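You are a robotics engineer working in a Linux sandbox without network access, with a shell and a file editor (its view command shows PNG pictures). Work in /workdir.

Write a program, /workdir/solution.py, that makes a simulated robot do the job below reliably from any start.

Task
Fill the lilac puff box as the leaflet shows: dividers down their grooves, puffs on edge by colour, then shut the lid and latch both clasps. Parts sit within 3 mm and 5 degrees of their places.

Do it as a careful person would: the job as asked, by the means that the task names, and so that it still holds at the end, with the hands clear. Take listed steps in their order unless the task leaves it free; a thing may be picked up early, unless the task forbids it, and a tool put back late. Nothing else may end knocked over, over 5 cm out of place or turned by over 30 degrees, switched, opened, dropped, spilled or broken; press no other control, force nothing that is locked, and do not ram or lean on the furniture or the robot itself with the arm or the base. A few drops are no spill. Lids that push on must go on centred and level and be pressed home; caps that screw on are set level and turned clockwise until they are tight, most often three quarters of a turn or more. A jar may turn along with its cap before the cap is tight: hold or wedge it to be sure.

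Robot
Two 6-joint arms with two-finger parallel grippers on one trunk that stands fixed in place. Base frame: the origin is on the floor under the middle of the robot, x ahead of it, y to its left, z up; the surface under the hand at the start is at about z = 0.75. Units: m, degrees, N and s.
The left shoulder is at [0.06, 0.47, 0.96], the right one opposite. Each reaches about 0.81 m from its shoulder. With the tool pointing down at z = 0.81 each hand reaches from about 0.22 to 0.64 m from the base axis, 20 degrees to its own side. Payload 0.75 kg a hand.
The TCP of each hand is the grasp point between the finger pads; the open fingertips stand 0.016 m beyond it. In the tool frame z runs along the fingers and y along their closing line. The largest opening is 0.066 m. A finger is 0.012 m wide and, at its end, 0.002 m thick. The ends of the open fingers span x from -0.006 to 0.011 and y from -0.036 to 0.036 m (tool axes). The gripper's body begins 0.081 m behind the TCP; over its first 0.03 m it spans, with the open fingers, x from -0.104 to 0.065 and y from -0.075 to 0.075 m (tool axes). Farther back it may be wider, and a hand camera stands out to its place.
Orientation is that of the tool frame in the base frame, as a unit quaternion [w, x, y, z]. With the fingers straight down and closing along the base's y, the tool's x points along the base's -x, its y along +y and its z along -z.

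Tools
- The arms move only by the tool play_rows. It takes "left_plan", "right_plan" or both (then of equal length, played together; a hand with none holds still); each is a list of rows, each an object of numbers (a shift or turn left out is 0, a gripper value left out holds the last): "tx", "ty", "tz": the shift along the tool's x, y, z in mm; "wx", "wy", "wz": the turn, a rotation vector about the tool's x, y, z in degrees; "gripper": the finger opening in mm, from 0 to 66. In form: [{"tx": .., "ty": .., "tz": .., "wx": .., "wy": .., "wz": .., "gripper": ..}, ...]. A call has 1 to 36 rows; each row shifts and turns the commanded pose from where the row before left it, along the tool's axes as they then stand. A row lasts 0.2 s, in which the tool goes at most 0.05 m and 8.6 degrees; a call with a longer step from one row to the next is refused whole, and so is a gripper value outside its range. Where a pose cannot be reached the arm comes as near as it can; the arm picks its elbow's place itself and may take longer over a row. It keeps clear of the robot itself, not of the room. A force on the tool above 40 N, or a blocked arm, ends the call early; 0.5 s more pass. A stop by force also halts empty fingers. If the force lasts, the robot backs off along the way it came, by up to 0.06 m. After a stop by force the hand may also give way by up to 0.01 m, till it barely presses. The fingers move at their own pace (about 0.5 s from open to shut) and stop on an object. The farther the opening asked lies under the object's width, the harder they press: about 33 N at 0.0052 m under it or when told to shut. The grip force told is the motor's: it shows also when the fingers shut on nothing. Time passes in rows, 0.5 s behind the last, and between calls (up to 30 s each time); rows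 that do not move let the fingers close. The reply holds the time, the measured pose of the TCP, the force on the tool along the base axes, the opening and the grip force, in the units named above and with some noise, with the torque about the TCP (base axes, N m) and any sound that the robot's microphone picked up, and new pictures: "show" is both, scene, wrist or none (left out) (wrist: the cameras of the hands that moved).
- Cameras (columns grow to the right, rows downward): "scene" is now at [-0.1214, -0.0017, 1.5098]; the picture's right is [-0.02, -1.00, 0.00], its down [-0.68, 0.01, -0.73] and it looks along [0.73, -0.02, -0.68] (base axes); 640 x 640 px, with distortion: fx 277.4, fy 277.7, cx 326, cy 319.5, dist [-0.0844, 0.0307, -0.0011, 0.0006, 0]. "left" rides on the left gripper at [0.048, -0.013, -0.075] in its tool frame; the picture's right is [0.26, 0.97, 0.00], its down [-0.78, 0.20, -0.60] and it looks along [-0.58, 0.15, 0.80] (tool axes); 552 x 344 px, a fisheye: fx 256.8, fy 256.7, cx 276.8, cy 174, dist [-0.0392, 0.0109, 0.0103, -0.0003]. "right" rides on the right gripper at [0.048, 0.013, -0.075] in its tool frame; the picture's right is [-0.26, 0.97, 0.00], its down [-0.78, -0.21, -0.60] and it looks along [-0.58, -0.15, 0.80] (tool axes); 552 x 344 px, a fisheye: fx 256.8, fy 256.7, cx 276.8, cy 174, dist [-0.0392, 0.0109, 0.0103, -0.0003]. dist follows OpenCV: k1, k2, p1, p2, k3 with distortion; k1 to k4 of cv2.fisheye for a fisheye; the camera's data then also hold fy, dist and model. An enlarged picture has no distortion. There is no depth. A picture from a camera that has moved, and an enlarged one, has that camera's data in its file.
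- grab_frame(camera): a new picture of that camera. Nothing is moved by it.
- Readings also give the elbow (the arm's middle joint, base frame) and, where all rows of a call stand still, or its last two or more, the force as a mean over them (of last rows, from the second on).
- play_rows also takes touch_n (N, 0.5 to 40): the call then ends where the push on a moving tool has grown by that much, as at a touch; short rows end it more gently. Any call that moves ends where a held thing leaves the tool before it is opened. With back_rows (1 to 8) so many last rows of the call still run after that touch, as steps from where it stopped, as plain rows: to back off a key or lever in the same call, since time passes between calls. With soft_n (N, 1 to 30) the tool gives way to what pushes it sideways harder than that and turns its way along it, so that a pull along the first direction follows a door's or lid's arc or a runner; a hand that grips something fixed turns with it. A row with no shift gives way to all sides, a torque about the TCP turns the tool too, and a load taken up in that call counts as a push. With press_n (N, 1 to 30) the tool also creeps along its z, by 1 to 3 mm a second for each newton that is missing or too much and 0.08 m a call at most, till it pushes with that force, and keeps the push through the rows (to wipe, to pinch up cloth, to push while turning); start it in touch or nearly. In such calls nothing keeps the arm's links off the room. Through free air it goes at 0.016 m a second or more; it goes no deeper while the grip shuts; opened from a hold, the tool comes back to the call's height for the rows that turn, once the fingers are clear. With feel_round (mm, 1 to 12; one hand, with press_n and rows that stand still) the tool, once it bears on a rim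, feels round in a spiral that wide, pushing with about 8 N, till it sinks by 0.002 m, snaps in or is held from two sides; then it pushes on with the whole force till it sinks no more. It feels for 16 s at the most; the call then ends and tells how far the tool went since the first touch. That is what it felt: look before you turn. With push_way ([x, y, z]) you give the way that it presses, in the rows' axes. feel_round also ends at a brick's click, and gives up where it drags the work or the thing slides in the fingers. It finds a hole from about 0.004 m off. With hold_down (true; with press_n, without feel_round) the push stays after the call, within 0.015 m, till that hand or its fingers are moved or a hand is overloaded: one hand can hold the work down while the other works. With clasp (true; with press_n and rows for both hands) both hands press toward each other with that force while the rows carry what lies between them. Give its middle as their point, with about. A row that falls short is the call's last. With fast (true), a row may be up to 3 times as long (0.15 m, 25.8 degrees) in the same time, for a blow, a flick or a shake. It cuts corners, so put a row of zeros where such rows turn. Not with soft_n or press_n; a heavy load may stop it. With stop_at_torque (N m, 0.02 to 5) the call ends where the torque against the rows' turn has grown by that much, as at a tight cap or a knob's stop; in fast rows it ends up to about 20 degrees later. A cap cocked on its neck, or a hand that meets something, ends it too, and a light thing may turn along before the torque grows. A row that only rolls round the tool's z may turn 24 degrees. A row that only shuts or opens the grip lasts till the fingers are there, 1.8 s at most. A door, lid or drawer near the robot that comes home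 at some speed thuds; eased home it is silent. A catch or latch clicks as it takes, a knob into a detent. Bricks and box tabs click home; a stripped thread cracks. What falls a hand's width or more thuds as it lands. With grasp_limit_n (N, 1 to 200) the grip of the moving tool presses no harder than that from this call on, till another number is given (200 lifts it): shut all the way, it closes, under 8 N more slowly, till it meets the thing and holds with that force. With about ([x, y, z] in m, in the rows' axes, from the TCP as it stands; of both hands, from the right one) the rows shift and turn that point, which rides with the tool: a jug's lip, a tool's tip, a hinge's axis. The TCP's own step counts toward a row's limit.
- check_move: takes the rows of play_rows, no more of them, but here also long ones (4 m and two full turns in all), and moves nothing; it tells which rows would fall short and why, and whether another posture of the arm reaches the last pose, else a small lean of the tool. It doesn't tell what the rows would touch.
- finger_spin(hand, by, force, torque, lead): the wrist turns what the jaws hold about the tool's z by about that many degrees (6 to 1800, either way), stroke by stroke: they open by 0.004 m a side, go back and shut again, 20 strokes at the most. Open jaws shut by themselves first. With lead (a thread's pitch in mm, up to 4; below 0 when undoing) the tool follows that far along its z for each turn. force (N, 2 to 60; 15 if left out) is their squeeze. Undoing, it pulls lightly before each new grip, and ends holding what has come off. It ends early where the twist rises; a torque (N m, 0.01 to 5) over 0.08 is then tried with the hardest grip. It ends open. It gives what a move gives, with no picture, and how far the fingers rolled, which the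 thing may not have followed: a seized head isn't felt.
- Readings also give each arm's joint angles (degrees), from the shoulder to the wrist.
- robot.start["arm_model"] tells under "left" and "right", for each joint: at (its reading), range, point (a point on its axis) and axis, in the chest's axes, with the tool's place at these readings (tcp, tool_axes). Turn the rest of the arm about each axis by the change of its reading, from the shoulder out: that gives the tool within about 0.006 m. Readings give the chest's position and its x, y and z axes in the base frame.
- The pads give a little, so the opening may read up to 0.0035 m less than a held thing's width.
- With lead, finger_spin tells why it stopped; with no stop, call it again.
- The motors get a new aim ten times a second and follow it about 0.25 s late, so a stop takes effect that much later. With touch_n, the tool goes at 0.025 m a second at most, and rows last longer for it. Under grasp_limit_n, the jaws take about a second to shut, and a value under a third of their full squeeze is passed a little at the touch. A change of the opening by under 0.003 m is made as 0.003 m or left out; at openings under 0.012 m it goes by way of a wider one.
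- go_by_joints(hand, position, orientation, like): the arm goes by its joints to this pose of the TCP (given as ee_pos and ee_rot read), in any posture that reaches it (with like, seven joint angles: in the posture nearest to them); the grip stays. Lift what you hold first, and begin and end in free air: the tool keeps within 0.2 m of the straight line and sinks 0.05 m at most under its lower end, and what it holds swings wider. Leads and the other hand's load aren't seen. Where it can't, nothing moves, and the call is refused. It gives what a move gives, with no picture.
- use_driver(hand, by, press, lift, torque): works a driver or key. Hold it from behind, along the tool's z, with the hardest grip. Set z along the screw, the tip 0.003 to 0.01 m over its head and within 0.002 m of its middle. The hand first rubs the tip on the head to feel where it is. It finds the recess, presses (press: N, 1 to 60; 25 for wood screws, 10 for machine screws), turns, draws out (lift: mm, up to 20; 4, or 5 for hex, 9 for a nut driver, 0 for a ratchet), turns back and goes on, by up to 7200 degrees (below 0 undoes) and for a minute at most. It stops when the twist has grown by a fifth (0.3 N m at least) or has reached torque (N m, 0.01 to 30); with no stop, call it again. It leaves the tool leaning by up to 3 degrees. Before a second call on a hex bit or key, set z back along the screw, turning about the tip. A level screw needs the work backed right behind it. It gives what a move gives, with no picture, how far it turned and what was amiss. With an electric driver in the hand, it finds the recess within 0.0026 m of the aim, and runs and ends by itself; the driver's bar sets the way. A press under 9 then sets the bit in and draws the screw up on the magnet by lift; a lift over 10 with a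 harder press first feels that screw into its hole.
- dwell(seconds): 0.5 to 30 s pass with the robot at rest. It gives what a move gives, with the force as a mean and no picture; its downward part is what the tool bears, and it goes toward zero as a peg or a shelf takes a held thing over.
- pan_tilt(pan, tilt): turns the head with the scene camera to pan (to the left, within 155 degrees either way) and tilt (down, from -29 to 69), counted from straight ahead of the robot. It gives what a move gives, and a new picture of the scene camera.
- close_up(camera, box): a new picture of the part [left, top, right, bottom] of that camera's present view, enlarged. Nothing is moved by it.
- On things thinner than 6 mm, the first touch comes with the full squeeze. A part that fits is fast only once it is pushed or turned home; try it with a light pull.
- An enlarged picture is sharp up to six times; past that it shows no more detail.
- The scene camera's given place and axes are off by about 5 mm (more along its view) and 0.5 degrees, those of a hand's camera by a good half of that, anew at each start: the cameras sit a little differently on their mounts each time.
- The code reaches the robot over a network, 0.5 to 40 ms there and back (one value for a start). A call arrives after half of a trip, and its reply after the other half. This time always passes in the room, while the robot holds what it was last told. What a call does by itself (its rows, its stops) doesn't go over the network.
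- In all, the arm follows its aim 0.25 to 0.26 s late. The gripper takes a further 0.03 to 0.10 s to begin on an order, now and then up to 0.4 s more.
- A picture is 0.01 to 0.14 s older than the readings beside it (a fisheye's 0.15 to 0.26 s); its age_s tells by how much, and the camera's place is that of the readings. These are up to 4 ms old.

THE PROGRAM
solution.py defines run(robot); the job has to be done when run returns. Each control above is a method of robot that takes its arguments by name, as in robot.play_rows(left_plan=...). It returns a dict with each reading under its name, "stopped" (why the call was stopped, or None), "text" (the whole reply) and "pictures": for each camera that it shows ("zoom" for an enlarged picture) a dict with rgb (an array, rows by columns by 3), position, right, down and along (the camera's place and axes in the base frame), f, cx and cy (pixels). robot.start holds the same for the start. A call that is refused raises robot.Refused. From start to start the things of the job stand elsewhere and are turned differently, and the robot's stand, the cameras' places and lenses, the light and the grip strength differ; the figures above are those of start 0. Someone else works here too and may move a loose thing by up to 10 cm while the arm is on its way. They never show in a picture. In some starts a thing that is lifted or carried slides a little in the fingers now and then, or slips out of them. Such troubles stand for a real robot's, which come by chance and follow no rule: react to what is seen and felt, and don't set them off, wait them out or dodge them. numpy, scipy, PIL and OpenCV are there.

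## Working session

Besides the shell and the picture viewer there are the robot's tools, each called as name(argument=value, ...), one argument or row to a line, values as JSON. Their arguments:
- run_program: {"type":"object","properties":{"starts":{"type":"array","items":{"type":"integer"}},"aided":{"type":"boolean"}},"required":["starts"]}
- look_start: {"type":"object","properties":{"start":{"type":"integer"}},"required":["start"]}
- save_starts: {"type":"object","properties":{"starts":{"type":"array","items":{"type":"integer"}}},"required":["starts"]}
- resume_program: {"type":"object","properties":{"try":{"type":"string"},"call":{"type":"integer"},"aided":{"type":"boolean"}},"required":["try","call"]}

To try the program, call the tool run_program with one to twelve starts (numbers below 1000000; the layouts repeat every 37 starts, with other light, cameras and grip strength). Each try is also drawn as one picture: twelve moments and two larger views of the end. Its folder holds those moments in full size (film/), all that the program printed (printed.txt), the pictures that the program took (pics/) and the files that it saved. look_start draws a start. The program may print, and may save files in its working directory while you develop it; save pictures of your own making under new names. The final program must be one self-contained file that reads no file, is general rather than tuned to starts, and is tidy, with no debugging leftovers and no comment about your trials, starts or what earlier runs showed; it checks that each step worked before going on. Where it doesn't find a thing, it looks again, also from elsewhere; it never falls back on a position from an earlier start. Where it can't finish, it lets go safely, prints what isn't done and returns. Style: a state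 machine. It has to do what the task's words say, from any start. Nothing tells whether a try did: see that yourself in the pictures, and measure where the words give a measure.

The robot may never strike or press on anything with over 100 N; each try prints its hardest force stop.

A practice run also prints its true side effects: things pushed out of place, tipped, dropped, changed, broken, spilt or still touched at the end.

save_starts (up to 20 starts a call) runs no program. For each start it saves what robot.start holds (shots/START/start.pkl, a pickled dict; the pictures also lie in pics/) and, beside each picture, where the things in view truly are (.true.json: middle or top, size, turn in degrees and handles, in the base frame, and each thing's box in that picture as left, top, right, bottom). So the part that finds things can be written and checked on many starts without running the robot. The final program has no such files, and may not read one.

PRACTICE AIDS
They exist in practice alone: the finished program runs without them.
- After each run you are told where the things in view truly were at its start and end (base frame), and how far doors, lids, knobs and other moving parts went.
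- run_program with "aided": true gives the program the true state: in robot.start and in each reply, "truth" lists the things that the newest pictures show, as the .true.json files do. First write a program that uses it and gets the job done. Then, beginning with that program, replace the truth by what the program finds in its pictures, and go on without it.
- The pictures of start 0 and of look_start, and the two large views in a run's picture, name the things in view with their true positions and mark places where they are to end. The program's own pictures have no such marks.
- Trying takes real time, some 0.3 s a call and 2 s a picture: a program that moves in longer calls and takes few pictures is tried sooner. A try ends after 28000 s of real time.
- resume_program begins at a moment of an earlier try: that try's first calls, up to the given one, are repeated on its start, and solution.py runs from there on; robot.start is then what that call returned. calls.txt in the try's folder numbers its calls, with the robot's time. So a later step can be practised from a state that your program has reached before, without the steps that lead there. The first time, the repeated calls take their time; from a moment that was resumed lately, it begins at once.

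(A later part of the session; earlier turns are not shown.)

```bash
cd /workdir && cat src/things.py
```

```text
# ---------------------------------------------------------------- the things, in their own frames

TABLE = 0.75
GROOVES = [0.088, 0.044, 0.0, -0.044, -0.088]
SEAT_HEIGHT = 0.031
RIM_HEIGHT = 0.058
CLASPS = [0.075, -0.075]
PUFF_RADIUS = 0.027
PUFF_TINTS = {'brown': (0.40, -0.21), 'purple': (0.28, 0.64), 'pink': (0.73, 0.23),
              'yellow': (0.20, -1.27), 'green': (-0.60, -0.44), 'blue': (-0.50, 0.30)}
RIBBON_WIDTH = 26
FACET = 22.5
LEAFLET_ORDER = ['brown', 'purple', 'pink', 'yellow', 'green', 'blue']
PLACES = [(colour, 0.11 - 0.044 * k + side) for k, colour in enumerate(LEAFLET_ORDER) for side in (0.0088, -0.0088)]
HINGE = shift(0.053, 0, 0.0582)
WIDE = 0.04


def edge_points(a, b, inward, spacing):
    side = line_points(a, b, spacing)
    return np.hstack([side, np.tile(inward, (len(side), 1))])


def frame_lines(half_x, half_y, z, gap, spacing):
    """The four straight sides of a level rectangle, with inward directions."""
    sides = [((s * half_x, gap - half_y, z), (s * half_x, half_y - gap, z), (-s, 0, 0)) for s in (-1, 1)]
    sides += [((gap - half_x, s * half_y, z), (half_x - gap, s * half_y, z), (0, -s, 0)) for s in (-1, 1)]
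    return np.vstack([edge_points(*side, spacing) for side in sides])


def moved_lines(T, lines):
    return np.hstack([apply(T, lines[:, :3])] + [lines[:, k:k + 3] @ T[:3, :3].T for k in range(3, lines.shape[1], 3)])


def lid_pose(angle):
    return HINGE @ turn('y', angle) @ inv(HINGE)


def stepped_outline(eye, steps):
    """The outline of a stack of slabs; steps are (half x, half y, z) of their edges."""
    lines = []
    for axis, s in ((0, -1), (0, 1), (1, -1), (1, 1)):
        step = max(steps, key=lambda e: (e[axis] - s * eye[axis]) / (eye[2] - e[2]))
        a, b, inward = np.array(step, float), np.array(step, float), np.zeros(3)
        a[axis] = b[axis] = s * step[axis]
        b[1 - axis] -= 0.004
        a[1 - axis] = -b[1 - axis]
        inward[axis] = -s
        lines.append(edge_points(a, b, inward, 0.006))
    return np.vstack(lines)


def hull_lines(eye, corners, spacing):
    """The outline of a convex body as the eye sees it, with inward directions."""
    rays = unit(corners - eye)
    axes = np.linalg.svd(rays.mean(0)[None])[2]
    seen = rays @ axes[1:].T / np.maximum(rays @ unit(rays.mean(0)), 0.05)[:, None]
    hull = corners[cv2.convexHull(seen.astype(np.float32), returnPoints=False)[:, 0]]
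    lines = np.vstack([line_points(a, b, spacing) for a, b in zip(hull, np.roll(hull, -1, 0))])
    return np.hstack([lines, unit(corners.mean(0) - lines[:, :3])])


def corners_of(xs, ys, zs):
    return np.array([(x, y, z) for x in xs for y in ys for z in zs], float)


def band_lines(eye, centre, count=48):
    """The part of a puff's dark band that faces the eye; the puff's axis is y."""
    a = np.linspace(0, 2 * np.pi, count, endpoint=False)
    out = np.column_stack([np.cos(a), 0 * a, np.sin(a)])
    points = centre + PUFF_RADIUS * out
    lines = np.hstack([points, np.column_stack([-np.sin(a), 0 * a, np.cos(a)])])
    return lines[np.sum(unit(eye - points) * out, 1) > 0.4]


PUFF_SHAPE = (0.0222, 0.0045, 0.008)


def puff_outline(eye, count=56):
    """Points, directions and inward normals of a puff's outline as the eye sees it."""
    flat, round_, half = PUFF_SHAPE
    sight = unit(-eye)
    u = unit(np.cross(sight, [1e-3, 1, 0]))
    a = np.linspace(0, 2 * np.pi, 720, endpoint=False)[:, None]
    across = np.cos(a) * u + np.sin(a) * np.cross(sight, u)
    n = across
    for _ in range(4):
        stretched = n * [round_, half, round_]
        points = flat * unit(n * [1, 0, 1] + 1e-9) + unit(stretched) * [round_, half, round_]
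        size = np.sum(points * across, 1) / (np.linalg.norm(eye) + points @ sight)
        n = unit(across - size[:, None] * sight)
    seen = (points - eye) / ((points - eye) @ sight)[:, None]
    run = np.r_[0, np.cumsum(np.linalg.norm(np.diff(seen, axis=0), axis=1))]
    run = run / run[-1] + 1.5 * a[:, 0] / (2 * np.pi)
    at = np.linspace(0, run[-1], count, endpoint=False)
    points, n = (np.column_stack([np.interp(at, run, c) for c in v.T]) for v in (points, n))
    return np.hstack([points, unit(np.cross(n, points - eye)), -n])


def in_sight(points, eye):
    """Which points, in the box's frame, are not hidden behind a wall or a divider."""
    inside = np.all(np.abs(points) < (0.049, 0.133, RIM_HEIGHT), 1)
    passing = points + (eye - points) * (RIM_HEIGHT - points[:, 2:]) / (eye[2] - points[:, 2:])
    middle = (np.floor(points[:, 1] / 0.044) + 0.5) * 0.044
    return ~inside | (np.abs(passing[:, 0]) < 0.0462) & (np.abs(passing[:, 1] - middle) < 0.0205)


def form(part, x):
    """A part's small move by six numbers, and the change of its thickness by a seventh."""
    return from_vec(x) @ np.diag([1, part.squash + x[6], 1, 1])


class Divider:
    """A plate that the hand's camera sees almost edge on: its first picture, taken at a known depth, tells how
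    it lies between the pads, and later ones how it has slid in their plane."""
    name = 'divider'
    thinnest, thickest, squash = 0.0005, 0.004, 0.95
    play = np.r_[0.002, 0.0005, 0.00002, np.radians([0.7, 0.7, 0.5]), 0.15]
    later_play = np.r_[0.002, 0.00002, 0.002, np.radians([0.02, 2, 0.02]), 0.1]
    half = np.array([0.0465, 0.00115, 0.027])

    def edges(self, view, T, reach):
        eye, (x, y, z) = inv(T)[:3, 3], self.half
        s = np.sign(eye[1])
        sides = [((0.005 - x, d, z), (x - 0.005, d, z), 0.003) for d in (-y, y)]
        sides += [((0.002 - x, s * y, -z), (x - 0.002, s * y, -z), 0.003)]
        for end in (-x, x):
            sides.append(((end, s * y, 0.002 - z), (end, s * y, z - 0.005), 0.002))
            if eye[0] / end > 1.1:
                sides.append(((end, -s * y, 0.002 - z), (end, -s * y, z - 0.005), 0.002))
                sides.append(((end, -y / 3, -z), (end, y / 3, -z), 0.0002))
        lines = np.vstack([line_points(*side) for side in sides])
        return find_steps(view, np.dstack([3 * view.tint, view.shade]), T, lines, reach, 0.04)


class Puff:
    """A foam disc whose axis is y; a grip makes it thinner."""
    thinnest, thickest = 0.005, 0.018
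    play = later_play = np.r_[0.002, 0.0007, 0.002, np.radians([1.5, 0.01, 1.5]), 0.1]
    stances = [turn('z', yaw) @ turn('x', lean) for lean, step in ((0, 30), (30, 45), (60, 72), (90, 360))
               for yaw in range(0, 360 if lean else 180, step)]

    def __init__(self, colour):
        self.colour, self.name, self.squash = colour, colour + ' puff', 0.97

    def likeness(self, view):
        if self.colour not in view.likenesses:
            want = np.float32(PUFF_TINTS[self.colour])
            size = np.linalg.norm(want)
            along, across = view.hue @ want / size, view.hue @ (want[::-1] * np.float32([1, -1])) / size
            view.likenesses[self.colour] = (np.minimum(along, size) - np.minimum(np.abs(across), 0.5)) / size
        return view.likenesses[self.colour]

    def colouring(self, view):
        return np.clip(self.likeness(view), 0, 1)

    def patch(self, eye):
        return patch_of(puff_outline(eye), 0.0015)

    def edges(self, view, T, reach):
        eye = np.linalg.inv(T)[:3, 3]
        rows = find_steps(view, self.likeness(view), T, puff_outline(eye), reach, 0.05)
        band = band_lines(eye, np.zeros(3), 72)
        if len(band):
            rows = np.vstack([rows, find_ridges(view, view.darkness, T, band, 0.002, reach, 0.08)])
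        if view.box is not None:
            rows = rows[in_sight(apply(inv(view.box) @ T, rows[:, :3]), inv(view.box)[:3, 3])]
        return rows

    def blank(self, view, T):
        """Leaves a known puff of this colour out of all later fits to a picture."""
        if T[2, 3] > 0.04:
            outline = view.pixels(apply(T, 1.03 * puff_outline(inv(T)[:3, 3])[:, :3]))
            cv2.fillConvexPoly(self.likeness(view), np.rint(outline).astype(np.int32), float('nan'))

    def patches(self, view, camera):
        """Frames at a height near the table where patches of this colour and about this size show."""
        coloured = cv2.morphologyEx((self.colouring(view) > 0.62).astype(np.uint8), cv2.MORPH_OPEN, np.ones((3, 3), np.uint8))
        coloured = cv2.morphologyEx(coloured, cv2.MORPH_CLOSE, np.ones((9, 9), np.uint8))
        stats, middles = (a[1:] for a in cv2.connectedComponentsWithStats(coloured)[2:])
        rays = view.rays(middles) @ camera[:3, :3].T
        depths = (TABLE + 0.04 - camera[2, 3]) / np.minimum(rays[:, 2], -1e-3)
        areas = stats[:, cv2.CC_STAT_AREA] * (depths / view.f[0]) ** 2
        return [pose(p=camera[:3, 3] + d * ray) for d, ray, area in zip(depths, rays, areas) if 0.0002 < area < 0.008 and d < 1.3]

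    @staticmethod
    def height(P):
        """How far the middle of a puff at P is above its lowest point."""
        return PUFF_SHAPE[2] + (PUFF_RADIUS - PUFF_SHAPE[2]) * np.hypot(P[0, 1], P[1, 1])

    @staticmethod
    def gap(points):
        flat, round_, half = PUFF_SHAPE
        section = np.stack([np.hypot(points[..., 0], points[..., 2]), points[..., 1]], -1)
        return gap_to_block(section, (flat, half - round_)) - round_

    @staticmethod
    def grips(P, count=1000):
        """Random ways to take a puff at P by its faces or its rim: opening, tool poses and how poorly each holds."""
        axis = P[:3, 1]
        for opening in (0.018, 0.022, 0.028, 0.06, 0.066):
            u, by_rim = RANDOM.uniform(-1, 1, (4, count, 1)), opening > WIDE
            across = np.cos(np.pi * u[0]) * P[:3, 0] + np.sin(np.pi * u[0]) * P[:3, 2] if by_rim else np.sign(u[0]) * axis
            along = downward(across, 45 * u[1])
            out = (0.0065 + 0.0065 * u[2] if by_rim else 0.0195 + 0.0035 * u[2]) * (along - axis * (along @ axis)[:, None])
            slack = 0.35 * (opening - 2 * (PUFF_RADIUS if by_rim else PUFF_SHAPE[2]))
            poor = 8 + np.sum((out / 0.008) ** 2, 1) if by_rim else u[2, :, 0] ** 2
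            yield opening, tool_poses(across, along, P[:3, 3] - out + 0.004 * along + slack * u[3] * across), poor

    def ribbon(self, view, T):
        """The angle about the axis at which the ribbon breaks the dark band, or None."""
        eye = inv(T)[:3, 3]
        angles = np.degrees(np.arctan2(eye[0], eye[2])) + np.arange(-52, 45, 0.5)
        a, y = np.radians(angles), np.array([[-0.55], [-0.4], [0.4], [0.55], [-0.1], [0.0], [0.1]])
        r = PUFF_SHAPE[0] + PUFF_SHAPE[1] * np.sqrt(1 - y * y)
        rim = np.dstack([r * np.sin(a), PUFF_SHAPE[2] * self.squash * y + 0 * a, r * np.cos(a)])
        strip = -sample(view.darkness, view.pixels(apply(T, rim)))
        plain = np.nan_to_num(0.5 - np.clip((strip[:4].mean(0) - strip[4:].mean(0)) / 0.45, 0, 1))
        scores = np.convolve(plain, np.ones(2 * RIBBON_WIDTH + 1))
        return angles[0] + (scores.argmax() - RIBBON_WIDTH) / 2 if scores.max() > 3 else None


def downward(across, tilts):
    """Directions square to the given ones, tilted away from the steepest."""
    level = unit(np.cross(across, [1e-4, 0, 1]))
    return np.cos(np.radians(tilts)) * np.cross(across, level) + np.sin(np.radians(tilts)) * level


def tool_poses(across, along, tips):
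    T = np.tile(np.eye(4), (len(tips), 1, 1))
    T[:, :3] = np.stack([np.cross(across, along), across, along, tips], -1)
    return T @ inv(TIP)


def patch_of(outline, margin):
    """Points just inside and just outside an outline, with their signs."""
    points = [outline[::3, :3] + d * margin * outline[::3, 6:9] for d in (1, 3, -1, -3)]
    return np.vstack(points), np.repeat([1, 1, -1, -1], len(points[0])) / (2 * len(points[0]))


def finger_lines(eye, opening):
    """The outline of both fingertips in the tool frame, with inward directions."""
    lines = []
    for s in (-1, 1):
        y = s * (opening / 2 - 0.00013)
        near, far = np.array([0.0088, y + s * 0.0017, 0.0164]), np.array([-0.0012, y, 0.0164])
        pieces = [(near, near + 0.026 * np.array([0.189, s * 0.459, -1]), (-1, 0, 0))]
        if s * (y - eye[1]) > 0.004:
            pieces += [(far, far + 0.026 * np.array([-0.354, s * 0.097, -1]), (0, s, 0)),
                       (far + [0.001, 0, 0], far + [0.009, 0, 0], (0, s, 0))]
        lines += [edge_points(a, b, inward, np.linalg.norm(b - a) / 12)[1:] for a, b, inward in pieces]
    return np.vstack(lines)


class Box:
    name = 'box'
    turns = range(-75, 76, 15)

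    def __init__(self):
        self.pose = self.home = None
        self.lid, self.dividers, self.puffs, self.latched = 180.0, set(), {}, set()
        rim, lid_rim = frame_lines(0.0489, 0.13315, 0.0565, 0.007, 0.004), frame_lines(0.0489, 0.1332, 0.06015, 0.007, 0.007)
        self.rim, self.lid_rim = (lines[self.plain(lines)] for lines in (rim, lid_rim))
        self.ribs = np.vstack([line_points((x, y + d, 0.005), (x, y + d, 0.045), 0.007)
                               for x in (-0.0446, 0.0446) for y in GROOVES for d in (-0.003, 0.003)])

    @staticmethod
    def plain(lines):
        """Which points of a rim are clear of the catches and the hinges."""
        x, y = lines[:, 0], np.abs(lines[:, 1])
        catch = (x < -0.048) & (np.abs(y - 0.075) < 0.016)
        hinge = (x > 0.048) & ((y < 0.012) | (np.abs(y - 0.096) < 0.012))
        return ~catch & ~hinge

    def colouring(self, view):
        return np.clip(view.lilac / 0.09, 0, 1) * (np.abs(view.tint[..., 0] - 0.05) < 0.15)

    def patch(self, eye):
        body = stepped_outline(eye, [(0.05, 0.134, 0.0), (0.05, 0.134, 0.058)])
        if self.lid > 150:
            lid = stepped_outline(eye - [0.106, 0, 0], [(0.05, 0.134, 0.047), (0.05, 0.134, 0.058)])
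            body = np.vstack([body[body[:, 6] >= 0], moved_lines(shift(0.106), lid[lid[:, 6] <= 0])])
        return patch_of(body, 0.006)

    def edges(self, view, T, reach):
        return (self.open_edges if self.lid else self.shut_edges)(view, T, reach)

    def gap(self, points):
        """Signed distances from the open box, its lid, its ribs and its dividers."""
        def shell(x, floor):
            return np.maximum(gap_to_block(points - (x, 0, 0), (0.0506, 0.135, RIM_HEIGHT)),
                              -gap_to_block(points - (x, 0, 1 + floor), (0.0472, 0.1315, 1)))

        k = np.abs(points[..., 1:2] - GROOVES).argmin(-1)
        near = np.abs(points - np.take(GROOVES, k)[..., None] * (0, 1, 0))
        dividers = np.where(np.isin(k, list(self.dividers)), gap_to_block(near, (0.0465, 0.00115, RIM_HEIGHT)), 1)
        return np.min([shell(0, 0.004), shell(0.106, 0.048), dividers, gap_to_block(near - (0.045, 0, 0), (0.002, 0.004, 0.05))], 0)

    def divider_offset(self, view, camera, k):
        """How far from its seat a divider's top edge shows to a camera that stands beside it, or None."""
        T = inv(camera) @ self.pose
        eye = inv(T)[:3, 3]
        y = GROOVES[k] + np.sign(GROOVES[k] - eye[1]) * Divider.half[1]
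        top = edge_points((-0.04, y, RIM_HEIGHT), (0.04, y, RIM_HEIGHT), (0, eye[1] - y, 0), 0.003)
        reach = np.ceil(0.0045 * view.f[0] / np.linalg.norm(top[:, :3].mean(0) - eye))
        found = best_peaks(find_steps(view, -view.lilac, T, top, reach, 0.02))
        rays = view.rays(found[found[:, 7] > 0, 3:5]) @ T[:3, :3]
        offsets = eye[1] + rays[:, 1] * (RIM_HEIGHT - eye[2]) / rays[:, 2] - y
        return float(np.percentile(np.abs(offsets), 60)) if len(offsets) >= 8 else None

    def clasp_front(self, view, camera, y):
        """How far out from the box's middle a yellow clasp stands, or None if none shows."""
        C = inv(self.pose) @ camera
        rays = view.rays(np.argwhere((view.hue[..., 1] < -0.5) & (view.grey > 0.2))[:, ::-1]) @ C[:3, :3].T
        points = C[:3, 3] + rays * (0.046 - C[2, 3]) / rays[:, 2:]
        out = -points[(np.abs(points[:, 1] - y) < 0.009) & (np.abs(points[:, 0] + 0.075) < 0.025), 0]
        return float(np.percentile(out, 99)) if len(out) > 100 else None

    def shut_edges(self, view, T, reach):
        corners = np.vstack([corners_of((-x, x), (-y, y), (z,)) for x, y, z in (
            (0.0506, 0.131, 0), (0.048, 0.1338, 0), (0.0502, 0.1325, 0.0715), (0.0475, 0.1353, 0.0715))])
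        bead = edge_points((-0.0472, -0.12, 0.0694), (-0.0472, 0.12, 0.0694), (-1, 0, 0), 0.005)
        plain = np.where(view.hue[..., 1] < -0.5, np.float32('nan'), view.shade)
        return np.vstack([find_steps(view, view.plastic, T, hull_lines(inv(T)[:3, 3], corners, 0.005), reach, 0.02),
                          find_steps(view, plain, T, bead, reach, 0.04), *self.divider_tops(view, T, reach)])

    def divider_tops(self, view, T, reach):
        tops = [line_points((-0.036, GROOVES[k], RIM_HEIGHT), (0.036, GROOVES[k], RIM_HEIGHT), 0.012) for k in self.dividers]
        return [find_ridges(view, view.shade, T, np.vstack(tops), 0.0023, reach, 0.06)] if tops else []

    def open_edges(self, view, T, reach):
        eye = inv(T)[:3, 3]
        outside = np.sum((eye - self.rim[:, :3]) * -self.rim[:, 6:9], 1)
        grazing = np.abs(outside) < 0.25 * (eye[2] - 0.0565)
        lines = np.vstack([self.rim[~grazing], moved_lines(lid_pose(self.lid), self.lid_rim)])
        found = [find_ridges(view, view.plastic, T, lines, 0.0035, reach, 0.015)]
        if grazing.any():
            clean = self.rim[grazing]
            clean[:, 6:9] *= np.where(outside[grazing] > 0, -1, 1)[:, None]
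            clean[:, :3] -= 0.00183 * clean[:, 6:9]
            found.append(find_steps(view, view.plastic, T, clean, reach, 0.012))
        sight = np.abs(eye - self.ribs[:, :3])
        ribs = self.ribs[(sight[:, 1] < 0.7 * sight[:, 0]) & (sight[:, 0] > 0.3 * sight[:, 2])]
        if len(ribs) and view.f[0] / np.linalg.norm(eye) > 1200:
            found.append(find_ridges(view, view.plastic, T, ribs, 0.0018, reach, 0.012))
        return np.vstack(found + self.divider_tops(view, T, reach))


class Stand:
    """A stepped wooden plate with slots."""
    turns = range(-75, 91, 15)

    def __init__(self):
        self.pose, self.full = None, set(range(len(self.slots)))

    def colouring(self, view):
        strength = np.linalg.norm(view.tint, axis=2)
        return np.clip(np.maximum(view.wood / 0.25, strength / 0.2 - 1.5), 0, 1)

    def patch(self, eye):
        return patch_of(stepped_outline(eye, self.steps), 0.005)

    def gap(self, points):
        return np.min([gap_to_block(points, step) for step in self.steps[1:]], 0)

    def edges(self, view, T, reach):
        plate = find_steps(view, view.wood, T, stepped_outline(inv(T)[:3, 3], self.steps), reach, 0.05)
        return np.vstack([plate, self.contents(view, T, reach)]) if self.full else plate


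class Rack(Stand):
    name = 'rack'
    steps = [(0.0695, 0.1093, 0.0), (0.0695, 0.1093, 0.008), (0.0595, 0.098, 0.02)]
    slots = [np.array([0.0, y, 0.035]) for y in (0.076, 0.038, 0.0, -0.038, -0.076)]

    def contents(self, view, T, reach):
        tops = [line_points(self.slots[k] + [-0.042, 0, 0.027], self.slots[k] + [0.042, 0, 0.027], 0.006)
                for k in self.full]
        return find_ridges(view, view.shade, T, np.vstack(tops), 0.002, reach, 0.06)


class Tray(Stand):
    name = 'tray'
    steps = [(0.1215, 0.1092, 0.0), (0.1215, 0.1092, 0.008), (0.1115, 0.099, 0.02)]
    slots = [np.array([x, y, 0.035]) for x in (-0.08, 0.0, 0.08) for y in (0.078, 0.026, -0.026, -0.078)]
    colours = None

    def contents(self, view, T, reach):
        bands = np.vstack([band_lines(inv(T)[:3, 3], self.slots[k], 36) for k in self.full])
        return find_ridges(view, -view.shade, T, bands[bands[:, 2] > 0.025], 0.003, reach, 0.08)

    def sort_colours(self, view, camera):
        """Tells each slot's colour from a picture of the full tray, two puffs to a colour."""
        T = inv(camera) @ self.pose
        tints = []
        for slot in self.slots:
            band = band_lines(inv(T)[:3, 3], slot)[:, :3]
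            rim = band[band[:, 2] > 0.035]
            uv = view.pixels(apply(T, np.vstack([rim + [0, d, 0] for d in (-0.004, 0.004)])))
            seen = sample(view.tint, uv[None])[0]
            seen = seen[np.isfinite(seen[:, 0])]
            tints.append(np.median(seen, 0) if len(seen) > 3 else (np.nan, np.nan))
        wanted = np.array([PUFF_TINTS[colour] for colour, _ in PLACES])
        cost = np.nan_to_num(np.linalg.norm(np.array(tints)[:, None] - wanted, axis=2), nan=0.5)
        self.colours = [PLACES[k][0] for k in linear_sum_assignment(cost)[1]]


def planar(x):
    return flat_pose(x[0], x[1], 0, np.degrees(x[2]))


def find_on_table(view, thing, others):
    """The thing's pose on the table, away from others, from a picture of the head camera; or None."""
    xs, ys = np.arange(0.1, 0.8, 0.01), np.arange(-0.7, 0.7, 0.01)
    grid = np.dstack(np.meshgrid(xs, ys, indexing='ij') + (np.full((len(xs), len(ys)), TABLE + 0.02),))
    amount = cv2.GaussianBlur(np.nan_to_num(sample(thing.colouring(view), view.project(grid))), (0, 0), 5)
    for other in others:
        amount[np.linalg.norm(grid - other.pose[:3, 3], axis=2) < 0.15] = 0
    if thing.pose is not None:
        amount[np.linalg.norm(grid - thing.pose[:3, 3], axis=2) > 0.18] = 0
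    trials = []
    for _ in range(3 if thing.pose is None else 1):
        centre = grid[np.unravel_index(amount.argmax(), amount.shape)]
        amount[np.linalg.norm(grid - centre, axis=2) < 0.17] = 0
        for yaw in thing.turns:
            seed = flat_pose(centre[0], centre[1], TABLE, yaw)
            x, score = search(view, thing, lambda x: inv(view.T) @ seed @ planar(x), np.array([0.04, 0.03, 0.1]), 500)
            trials.append((score, seed @ planar(x)))
    best = None
    for score, seed in sorted(trials, key=lambda t: -t[0])[:4]:
        fit = Fit(view, thing.edges, lambda x: inv(view.T) @ seed @ planar(x) @ shift(z=x[3]),
                  np.array([0.01, 0.01, 0.05, 0.002]), 8)
        if score > 0.45 and fit.share > 0.2 and (best is None or fit.count > best[0]):
            best = fit.count, seed @ planar(fit.x)
```

```bash
cd /workdir && cat src/arm.py
```

```text
# ---------------------------------------------------------------- one arm

STILL = {'tx': 0.0}
RIM_SQUEEZE = 10


class Trouble(Exception):
    """A step did not work out; the text says what was seen."""


class Strayed(Trouble):
    """A part is not where it should be; place is where it was last known."""

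    def __init__(self, part, place, how):
        super().__init__('the %s %s' % (part.name, how))
        self.part, self.place = part, place


def quaternion_pose(position, q):
    return pose(Rot.from_quat([q[1], q[2], q[3], q[0]]).as_matrix(), position)


def row_of(move):
    values = np.r_[1000 * move[:3, 3], np.degrees(to_vec(move)[3:])]
    return dict(zip(('tx', 'ty', 'tz', 'wx', 'wy', 'wz'), map(float, values)))


def nominal_mount(name):
    s = SIDE[name]
    along = unit([-0.5768, 0.1527 * s, 0.8025])
    right = unit([0.2562 * s, 0.9666, 0.0])
    right = unit(right - along * (right @ along))
    return pose(np.column_stack([right, np.cross(along, right), along]), [0.0483, -0.0128 * s, -0.0742])


def lead(q, sense):
    """How far the command has to lie ahead of joints that move in the given sense, for weight and friction."""
    load = 1.6 * (UPPER_ARM[0] * np.cos(q[1]) + UPPER_ARM[1] * np.sin(q[1])) + FOREARM * np.sin(q[1] + q[2]) - 0.4
    sag = np.array([0, -0.8 - 1.7 * load, -0.5, 0, -0.05, 0])
    return np.radians(sag + sense * np.array([0.25, 0.53 + load, 0.37, 0.11, 0.08, 0.24]))


def with_lead(goal, start):
    return goal + lead(goal, np.clip((goal - start) / np.radians(0.06), -1, 1))


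class Arm:
    """Keeps the commanded joints and the calibration of one arm."""

    def __init__(self, robot, name):
        self.robot, self.name = robot, name
        self.mount = nominal_mount(name)
        self.base, self.offset, self.offsets, self.clicks = np.eye(4), np.zeros(6), {}, 0
        self.cast = self.part = self.held = None
        self.by_rim = False
        self.lens = View(robot.start['pictures'][name])
        self.read(robot.start)
        self.lose_track()

    def lose_track(self):
        self.command = self.q + lead(self.q, 0)
        self.unsure = np.full(6, np.radians(1.0) ** 2)

    def keep_track(self, start, last):
        """Corrects the reckoned command by where the joints have come to rest; last began the move's final leg."""
        moved = self.q - last
        stuck = np.abs(moved) < np.radians(0.2)
        ahead = np.clip(self.command - self.q, lead(self.q, -1), lead(self.q, 1))
        ahead = np.where(stuck, ahead, lead(self.q, np.sign(moved)))
        self.unsure += np.radians(0.03) ** 2 + (0.004 * np.abs(self.q - start).max()) ** 2
        gain = self.unsure / (self.unsure + np.radians(np.where(stuck, 0.3, 0.17)) ** 2)
        self.command = self.command + gain * (self.q + ahead - self.command)
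        self.unsure *= 1 - gain * ~stuck

    def read(self, reply):
        n = self.name
        self.reply = reply
        self.clicks += 'click' in str(reply.get('heard'))
        self.width = reply[n + '_gripper_width']
        self.force = np.array(reply.get(n + '_mean force', reply[n + '_force']), float)
        q = np.radians(np.array(reply[n + '_joint angles'], float)[[0, 1, 3, 4, 5, 6]])
        q[[0, 3, 5]] *= -SIDE[n]
        turned = quaternion_pose((0, 0, 0), reply[n + '_ee_rot'])

        def misfit(q):
            T = forward(n, q)
            elbow = shoulder(n) + rot('z', np.degrees(q[0])) @ rot('y', np.degrees(q[1])) @ [UPPER_ARM[0], 0, UPPER_ARM[1]]
            return np.r_[T[:3, 3] - reply[n + '_ee_pos'], elbow - reply[n + '_elbow'], 0.05 * to_vec(inv(turned) @ T)[3:]]

        r, J = slopes(misfit, q)
        self.q = q - np.linalg.solve(J.T @ J + 0.06 ** 2 * np.eye(6), J.T @ r)

    @property
    def tool(self):
        """Where the tool truly is, as far as the pictures have shown."""
        return self.tool_at(self.q)

    def tool_at(self, q):
        return self.base @ forward(self.name, q + self.offset)

    def reach(self, T):
        return wrist_reach(self.name, inv(self.base) @ T)

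    def strain(self, *poses):
        return max(strain_of(self.name, inv(self.base) @ T) for T in poses)

    def joints_for(self, T):
        q = inverse(self.name, inv(self.base) @ T)
        if self.reach(T) > 0.603 or np.any(q < JOINT_LOW) or np.any(q > JOINT_HIGH):
            raise Trouble('the %s arm cannot reach %s' % (self.name, T[:3, 3].round(3)))
        return q - self.offset

    def rows_to(self, joints, step, spin=6.0):
        """Rows that lead the command through the given joint angles."""
        rows, q0 = [], self.command
        for q1 in joints:
            n = 1
            while True:
                path = [forward(self.name, q0 + (q1 - q0) * k / n) for k in range(n + 1)]
                moves = np.array([to_vec(inv(a) @ b) for a, b in zip(path, path[1:])])
                excess = max(np.linalg.norm(moves[:, :3], axis=1).max() / step,
                             np.degrees(np.linalg.norm(moves[:, 3:], axis=1).max()) / spin)
                if excess <= 1:
                    break
                n = max(n + 1, int(n * excess))
            rows += [row_of(from_vec(move)) for move in moves]
            q0 = q1
        return rows

    def send(self, rows, **options):
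        """Plays rows; a stop or an emptied grip is a trouble."""
        self.read(self.robot.play_rows(**{self.name + '_plan': rows}, **options))
        stopped = self.reply['stopped']
        if stopped:
            self.wait(0.5)
            self.lose_track()
        self.check_hold()
        if stopped:
            raise Trouble('the %s arm was stopped: %s' % (self.name, stopped))

    def wait(self, seconds):
        self.read(self.robot.dwell(seconds=seconds))

    def check_hold(self):
        if self.part and self.width < (WIDE if self.by_rim else self.part.thinnest):
            part, self.part = self.part, None
            raise Strayed(part, self.tool @ self.held, 'has left the fingers')

    def play(self, path, step, spin):
        """Leads the joints along a path that begins where they are."""
        commands = [with_lead(path[1], path[0]) - path[1] + path[0]] + [with_lead(b, a) for a, b in zip(path, path[1:])]
        rows = self.rows_to(commands, step, spin) + [STILL] * 2
        for k in range(0, len(rows), 36):
            self.send(rows[k:k + 36])
        self.command = commands[-1]
        self.keep_track(path[0], path[-2])

    def travel(self, *poses):
        """A quick move by the joints through free air, with its middle lifted where it would sag."""
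        path = [self.q]
        for goal in map(self.joints_for, poses):
            first, middle, last = (self.tool_at(q) @ TIP for q in (path[-1], (path[-1] + goal) / 2, goal))
            sag = min(first[2, 3], last[2, 3]) - middle[2, 3]
            if sag > 0.005:
                with suppress(Trouble):
                    path.append(self.joints_for(shift(z=sag) @ middle @ inv(TIP)))
            path.append(goal)
        self.play(path, 0.04, 8.0)

    def glide(self, *goals, step=0.01):
        """A slow move in straight lines."""
        path, start = [self.q], self.tool
        for goal in goals:
            way = to_vec(inv(start) @ goal)
            count = int(np.ceil(max(np.linalg.norm(way[:3]) / 0.025, np.linalg.norm(way[3:]) / 0.1, 1e-3)))
            path += [self.joints_for(start @ from_vec(way * k / count)) for k in range(1, count + 1)]
            start = goal
        self.play(path, step, 4.0)

    def rise(self, height):
        """Takes the fingertips straight up to a height over the table, drawing in where the reach ends."""
        goal = shift(z=TABLE + height - (self.tool @ TIP)[2, 3]) @ self.tool
        if goal[2, 3] > self.tool[2, 3] + 0.005:
            while self.reach(goal) > 0.597:
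                goal = pose(p=0.002 * unit(shoulder(self.name) - goal[:3, 3])) @ goal
            self.glide(goal, step=0.02)

    def off_by(self, goal):
        """How far the fingertips, or the part that they hold, are from a goal; height counts less."""
        point = self.held if self.part else TIP
        way = ((self.tool @ point)[:3, 3] - (goal @ point)[:3, 3]) * [1, 1, 0.4]
        return float(np.hypot(np.linalg.norm(way), 0.03 * np.linalg.norm(to_vec(inv(self.tool) @ goal)[3:])))

    def settle(self, goal, within, tries=4):
        """Closes in on a goal; tells whether the hand got near enough."""
        for _ in range(tries):
            if self.off_by(goal) < within:
                break
            self.glide(goal)
        return self.off_by(goal) < within

    def ease(self, *rows, **options):
        """Takes the strain off the joints, so that they stay at rest through the rows that follow."""
        eased = self.q + lead(self.q, 0)
        self.send(self.rows_to([eased], 0.04, 8.0) + list(rows), **options)
        self.command = eased

    def grip(self, opening, **options):
        self.ease({'gripper': 1000.0 * opening}, **options)

    def take(self, part, place):
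        """Shuts the fingers on the faces of a part that stands at a place; tells whether they hold it."""
        self.grip(0.0, grasp_limit_n=200)
        if part.thinnest <= self.width <= part.thickest:
            held = inv(self.tool) @ place
            self.part, self.by_rim = part, False
            self.held = pose(rot('y', np.degrees(np.arctan2(held[0, 2], held[2, 2]))), held[:3, 3] * [1, 0, 1])
            if isinstance(part, Puff):
                part.squash = self.width / (2 * PUFF_SHAPE[2])
        return self.part is not None

    def take_by_rim(self, part, place):
        """Shuts the fingers lightly across a part; its held frame then has x along their closing line."""
        self.grip(0.0, grasp_limit_n=RIM_SQUEEZE)
        if WIDE < self.width < 0.057:
            held = inv(self.tool) @ place
            axis = unit(held[:3, 1] * [1, 0, 1])
            self.part, self.by_rim = part, True
            self.held = pose(np.column_stack([(0, 1, 0), axis, np.cross((0, 1, 0), axis)]), held[:3, 3] * [1, 0, 1])
        return self.part is not None

    def release(self, opening):
        self.part = None
        self.grip(opening)

    def picture(self, half=0.95, down=-0.55, right=0.0):
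        """An undistorted picture round a direction of the hand's camera."""
        ends = self.lens.pixels([[right - half, down, 1], [right + half, down, 1]])
        row = np.clip(ends[:, 1].mean(), 8, self.lens.h - 8)
        box = [max(ends[0, 0], 0), row - 6, min(ends[1, 0], self.lens.w), row + 6]
        reply = self.robot.close_up(camera=self.name, box=[int(round(v)) for v in box])
        return View(reply['pictures']['zoom'], self.cast)

    def picture_of(self, T, half):
        x, y, z = (inv(self.tool @ self.mount) @ T)[:3, 3]
        return self.picture(half, *np.clip(np.array([y, x]) / max(z, 0.03), -0.7, 0.7))

    def calibrate(self, view):
        """Finds the camera's place on the hand from the fingertips' outline."""
        def edges(view, T, reach):
            return find_steps(view, -view.grey, T, finger_lines(inv(T)[:3, 3], self.width), reach, 0.08)

        nominal = nominal_mount(self.name)
        fit = Fit(view, edges, lambda x: inv(nominal @ from_vec(x)), np.repeat([0.003, 0.005], 3), 24)
        if fit.share > 0.7:
            self.mount = inv(fit.T)
        return fit.share > 0.7

    def head_for(self, thing):
        """Takes up the joint errors that were last seen at a thing."""
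        self.offset = self.offsets.get(thing.name, self.offset)

    def locate(self, thing, view, wide=False):
        """Fits a thing on the table and this arm's joint errors to a picture; tells whether it fitted.
        The errors turn the hand by some degrees, but hardly shift it: at first sight the base takes up that shift."""
        def base(x):
            return self.base if self.offsets else pose(p=(self.tool - self.tool_at(self.q + x[:6]))[:3, 3] * [1, 1, 0])

        def place(x):
            return inv(base(x) @ forward(self.name, self.q + self.offset + x[:6]) @ self.mount) @ thing.pose @ planar(x[6:])

        doubt = (0.15, 0.5) if thing.name in self.offsets else (0.3, 1.2) if self.offsets else (0.3, 3.0)
        sigma = np.r_[np.radians(np.repeat(doubt, 3)), (0.012, 0.012, 0.04) if wide else (0.003, 0.003, 0.01)]
        start = search(view, thing, place, sigma, 4000)[0] if wide else None
        fit = Fit(view, thing.edges, place, sigma, np.ceil((0.13 if wide else 0.08) * view.f[0]), start)
        if fit.share < (0.45 if wide else 0.38) or fit.count < (40 if wide else 20):
            return False
        if self.cast is None:
            self.cast = view.white
        self.base = base(fit.x)
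        self.offset = self.offsets[thing.name] = self.offset + fit.x[:6]
        thing.pose = thing.pose @ planar(fit.x[6:])
        if isinstance(thing, Box):
            view.box = fit.T
        return True

    def inspect(self, view):
        """Fits the pose of the held part to a picture; tells whether it fitted."""
        part = self.part
        pads = pose(p=inv(self.held)[:3, 3] * [1, 0, 1]) @ shift(z=-0.009)
        for scale, share in ((1, 0.6), (3.5, 0.66)):
            fit = Fit(view, part.edges, lambda x: inv(self.mount) @ self.held @ pads @ form(part, x) @ inv(pads),
                      part.play * scale, np.ceil(0.04 * scale * view.f[0]))
            if fit.share >= share and fit.count >= 15:
                self.held = self.held @ pads @ from_vec(fit.x) @ inv(pads)
                part.play = part.later_play
                return True
        return False

    def spot(self, part, guesses, view, sigma, wide=None):
        """The pose of a part that fits a picture best, sought near some guesses, or as wide round them; or None."""
        seen = inv(self.tool @ self.mount)
        if wide is not None:
            guesses = roam(view, seen, part, guesses, wide)
        best, most = None, 0.45
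        for guess in guesses:
            fit = Fit(view, part.edges, lambda x: seen @ guess @ form(part, x), sigma,
                      np.ceil(2.5 * sigma[:3].max() / max((seen @ guess)[2, 3], 0.05) * view.f[0] + 3))
            if fit.share > most and fit.count >= 15:
                best, most = guess @ from_vec(fit.x), fit.share
        return best
```

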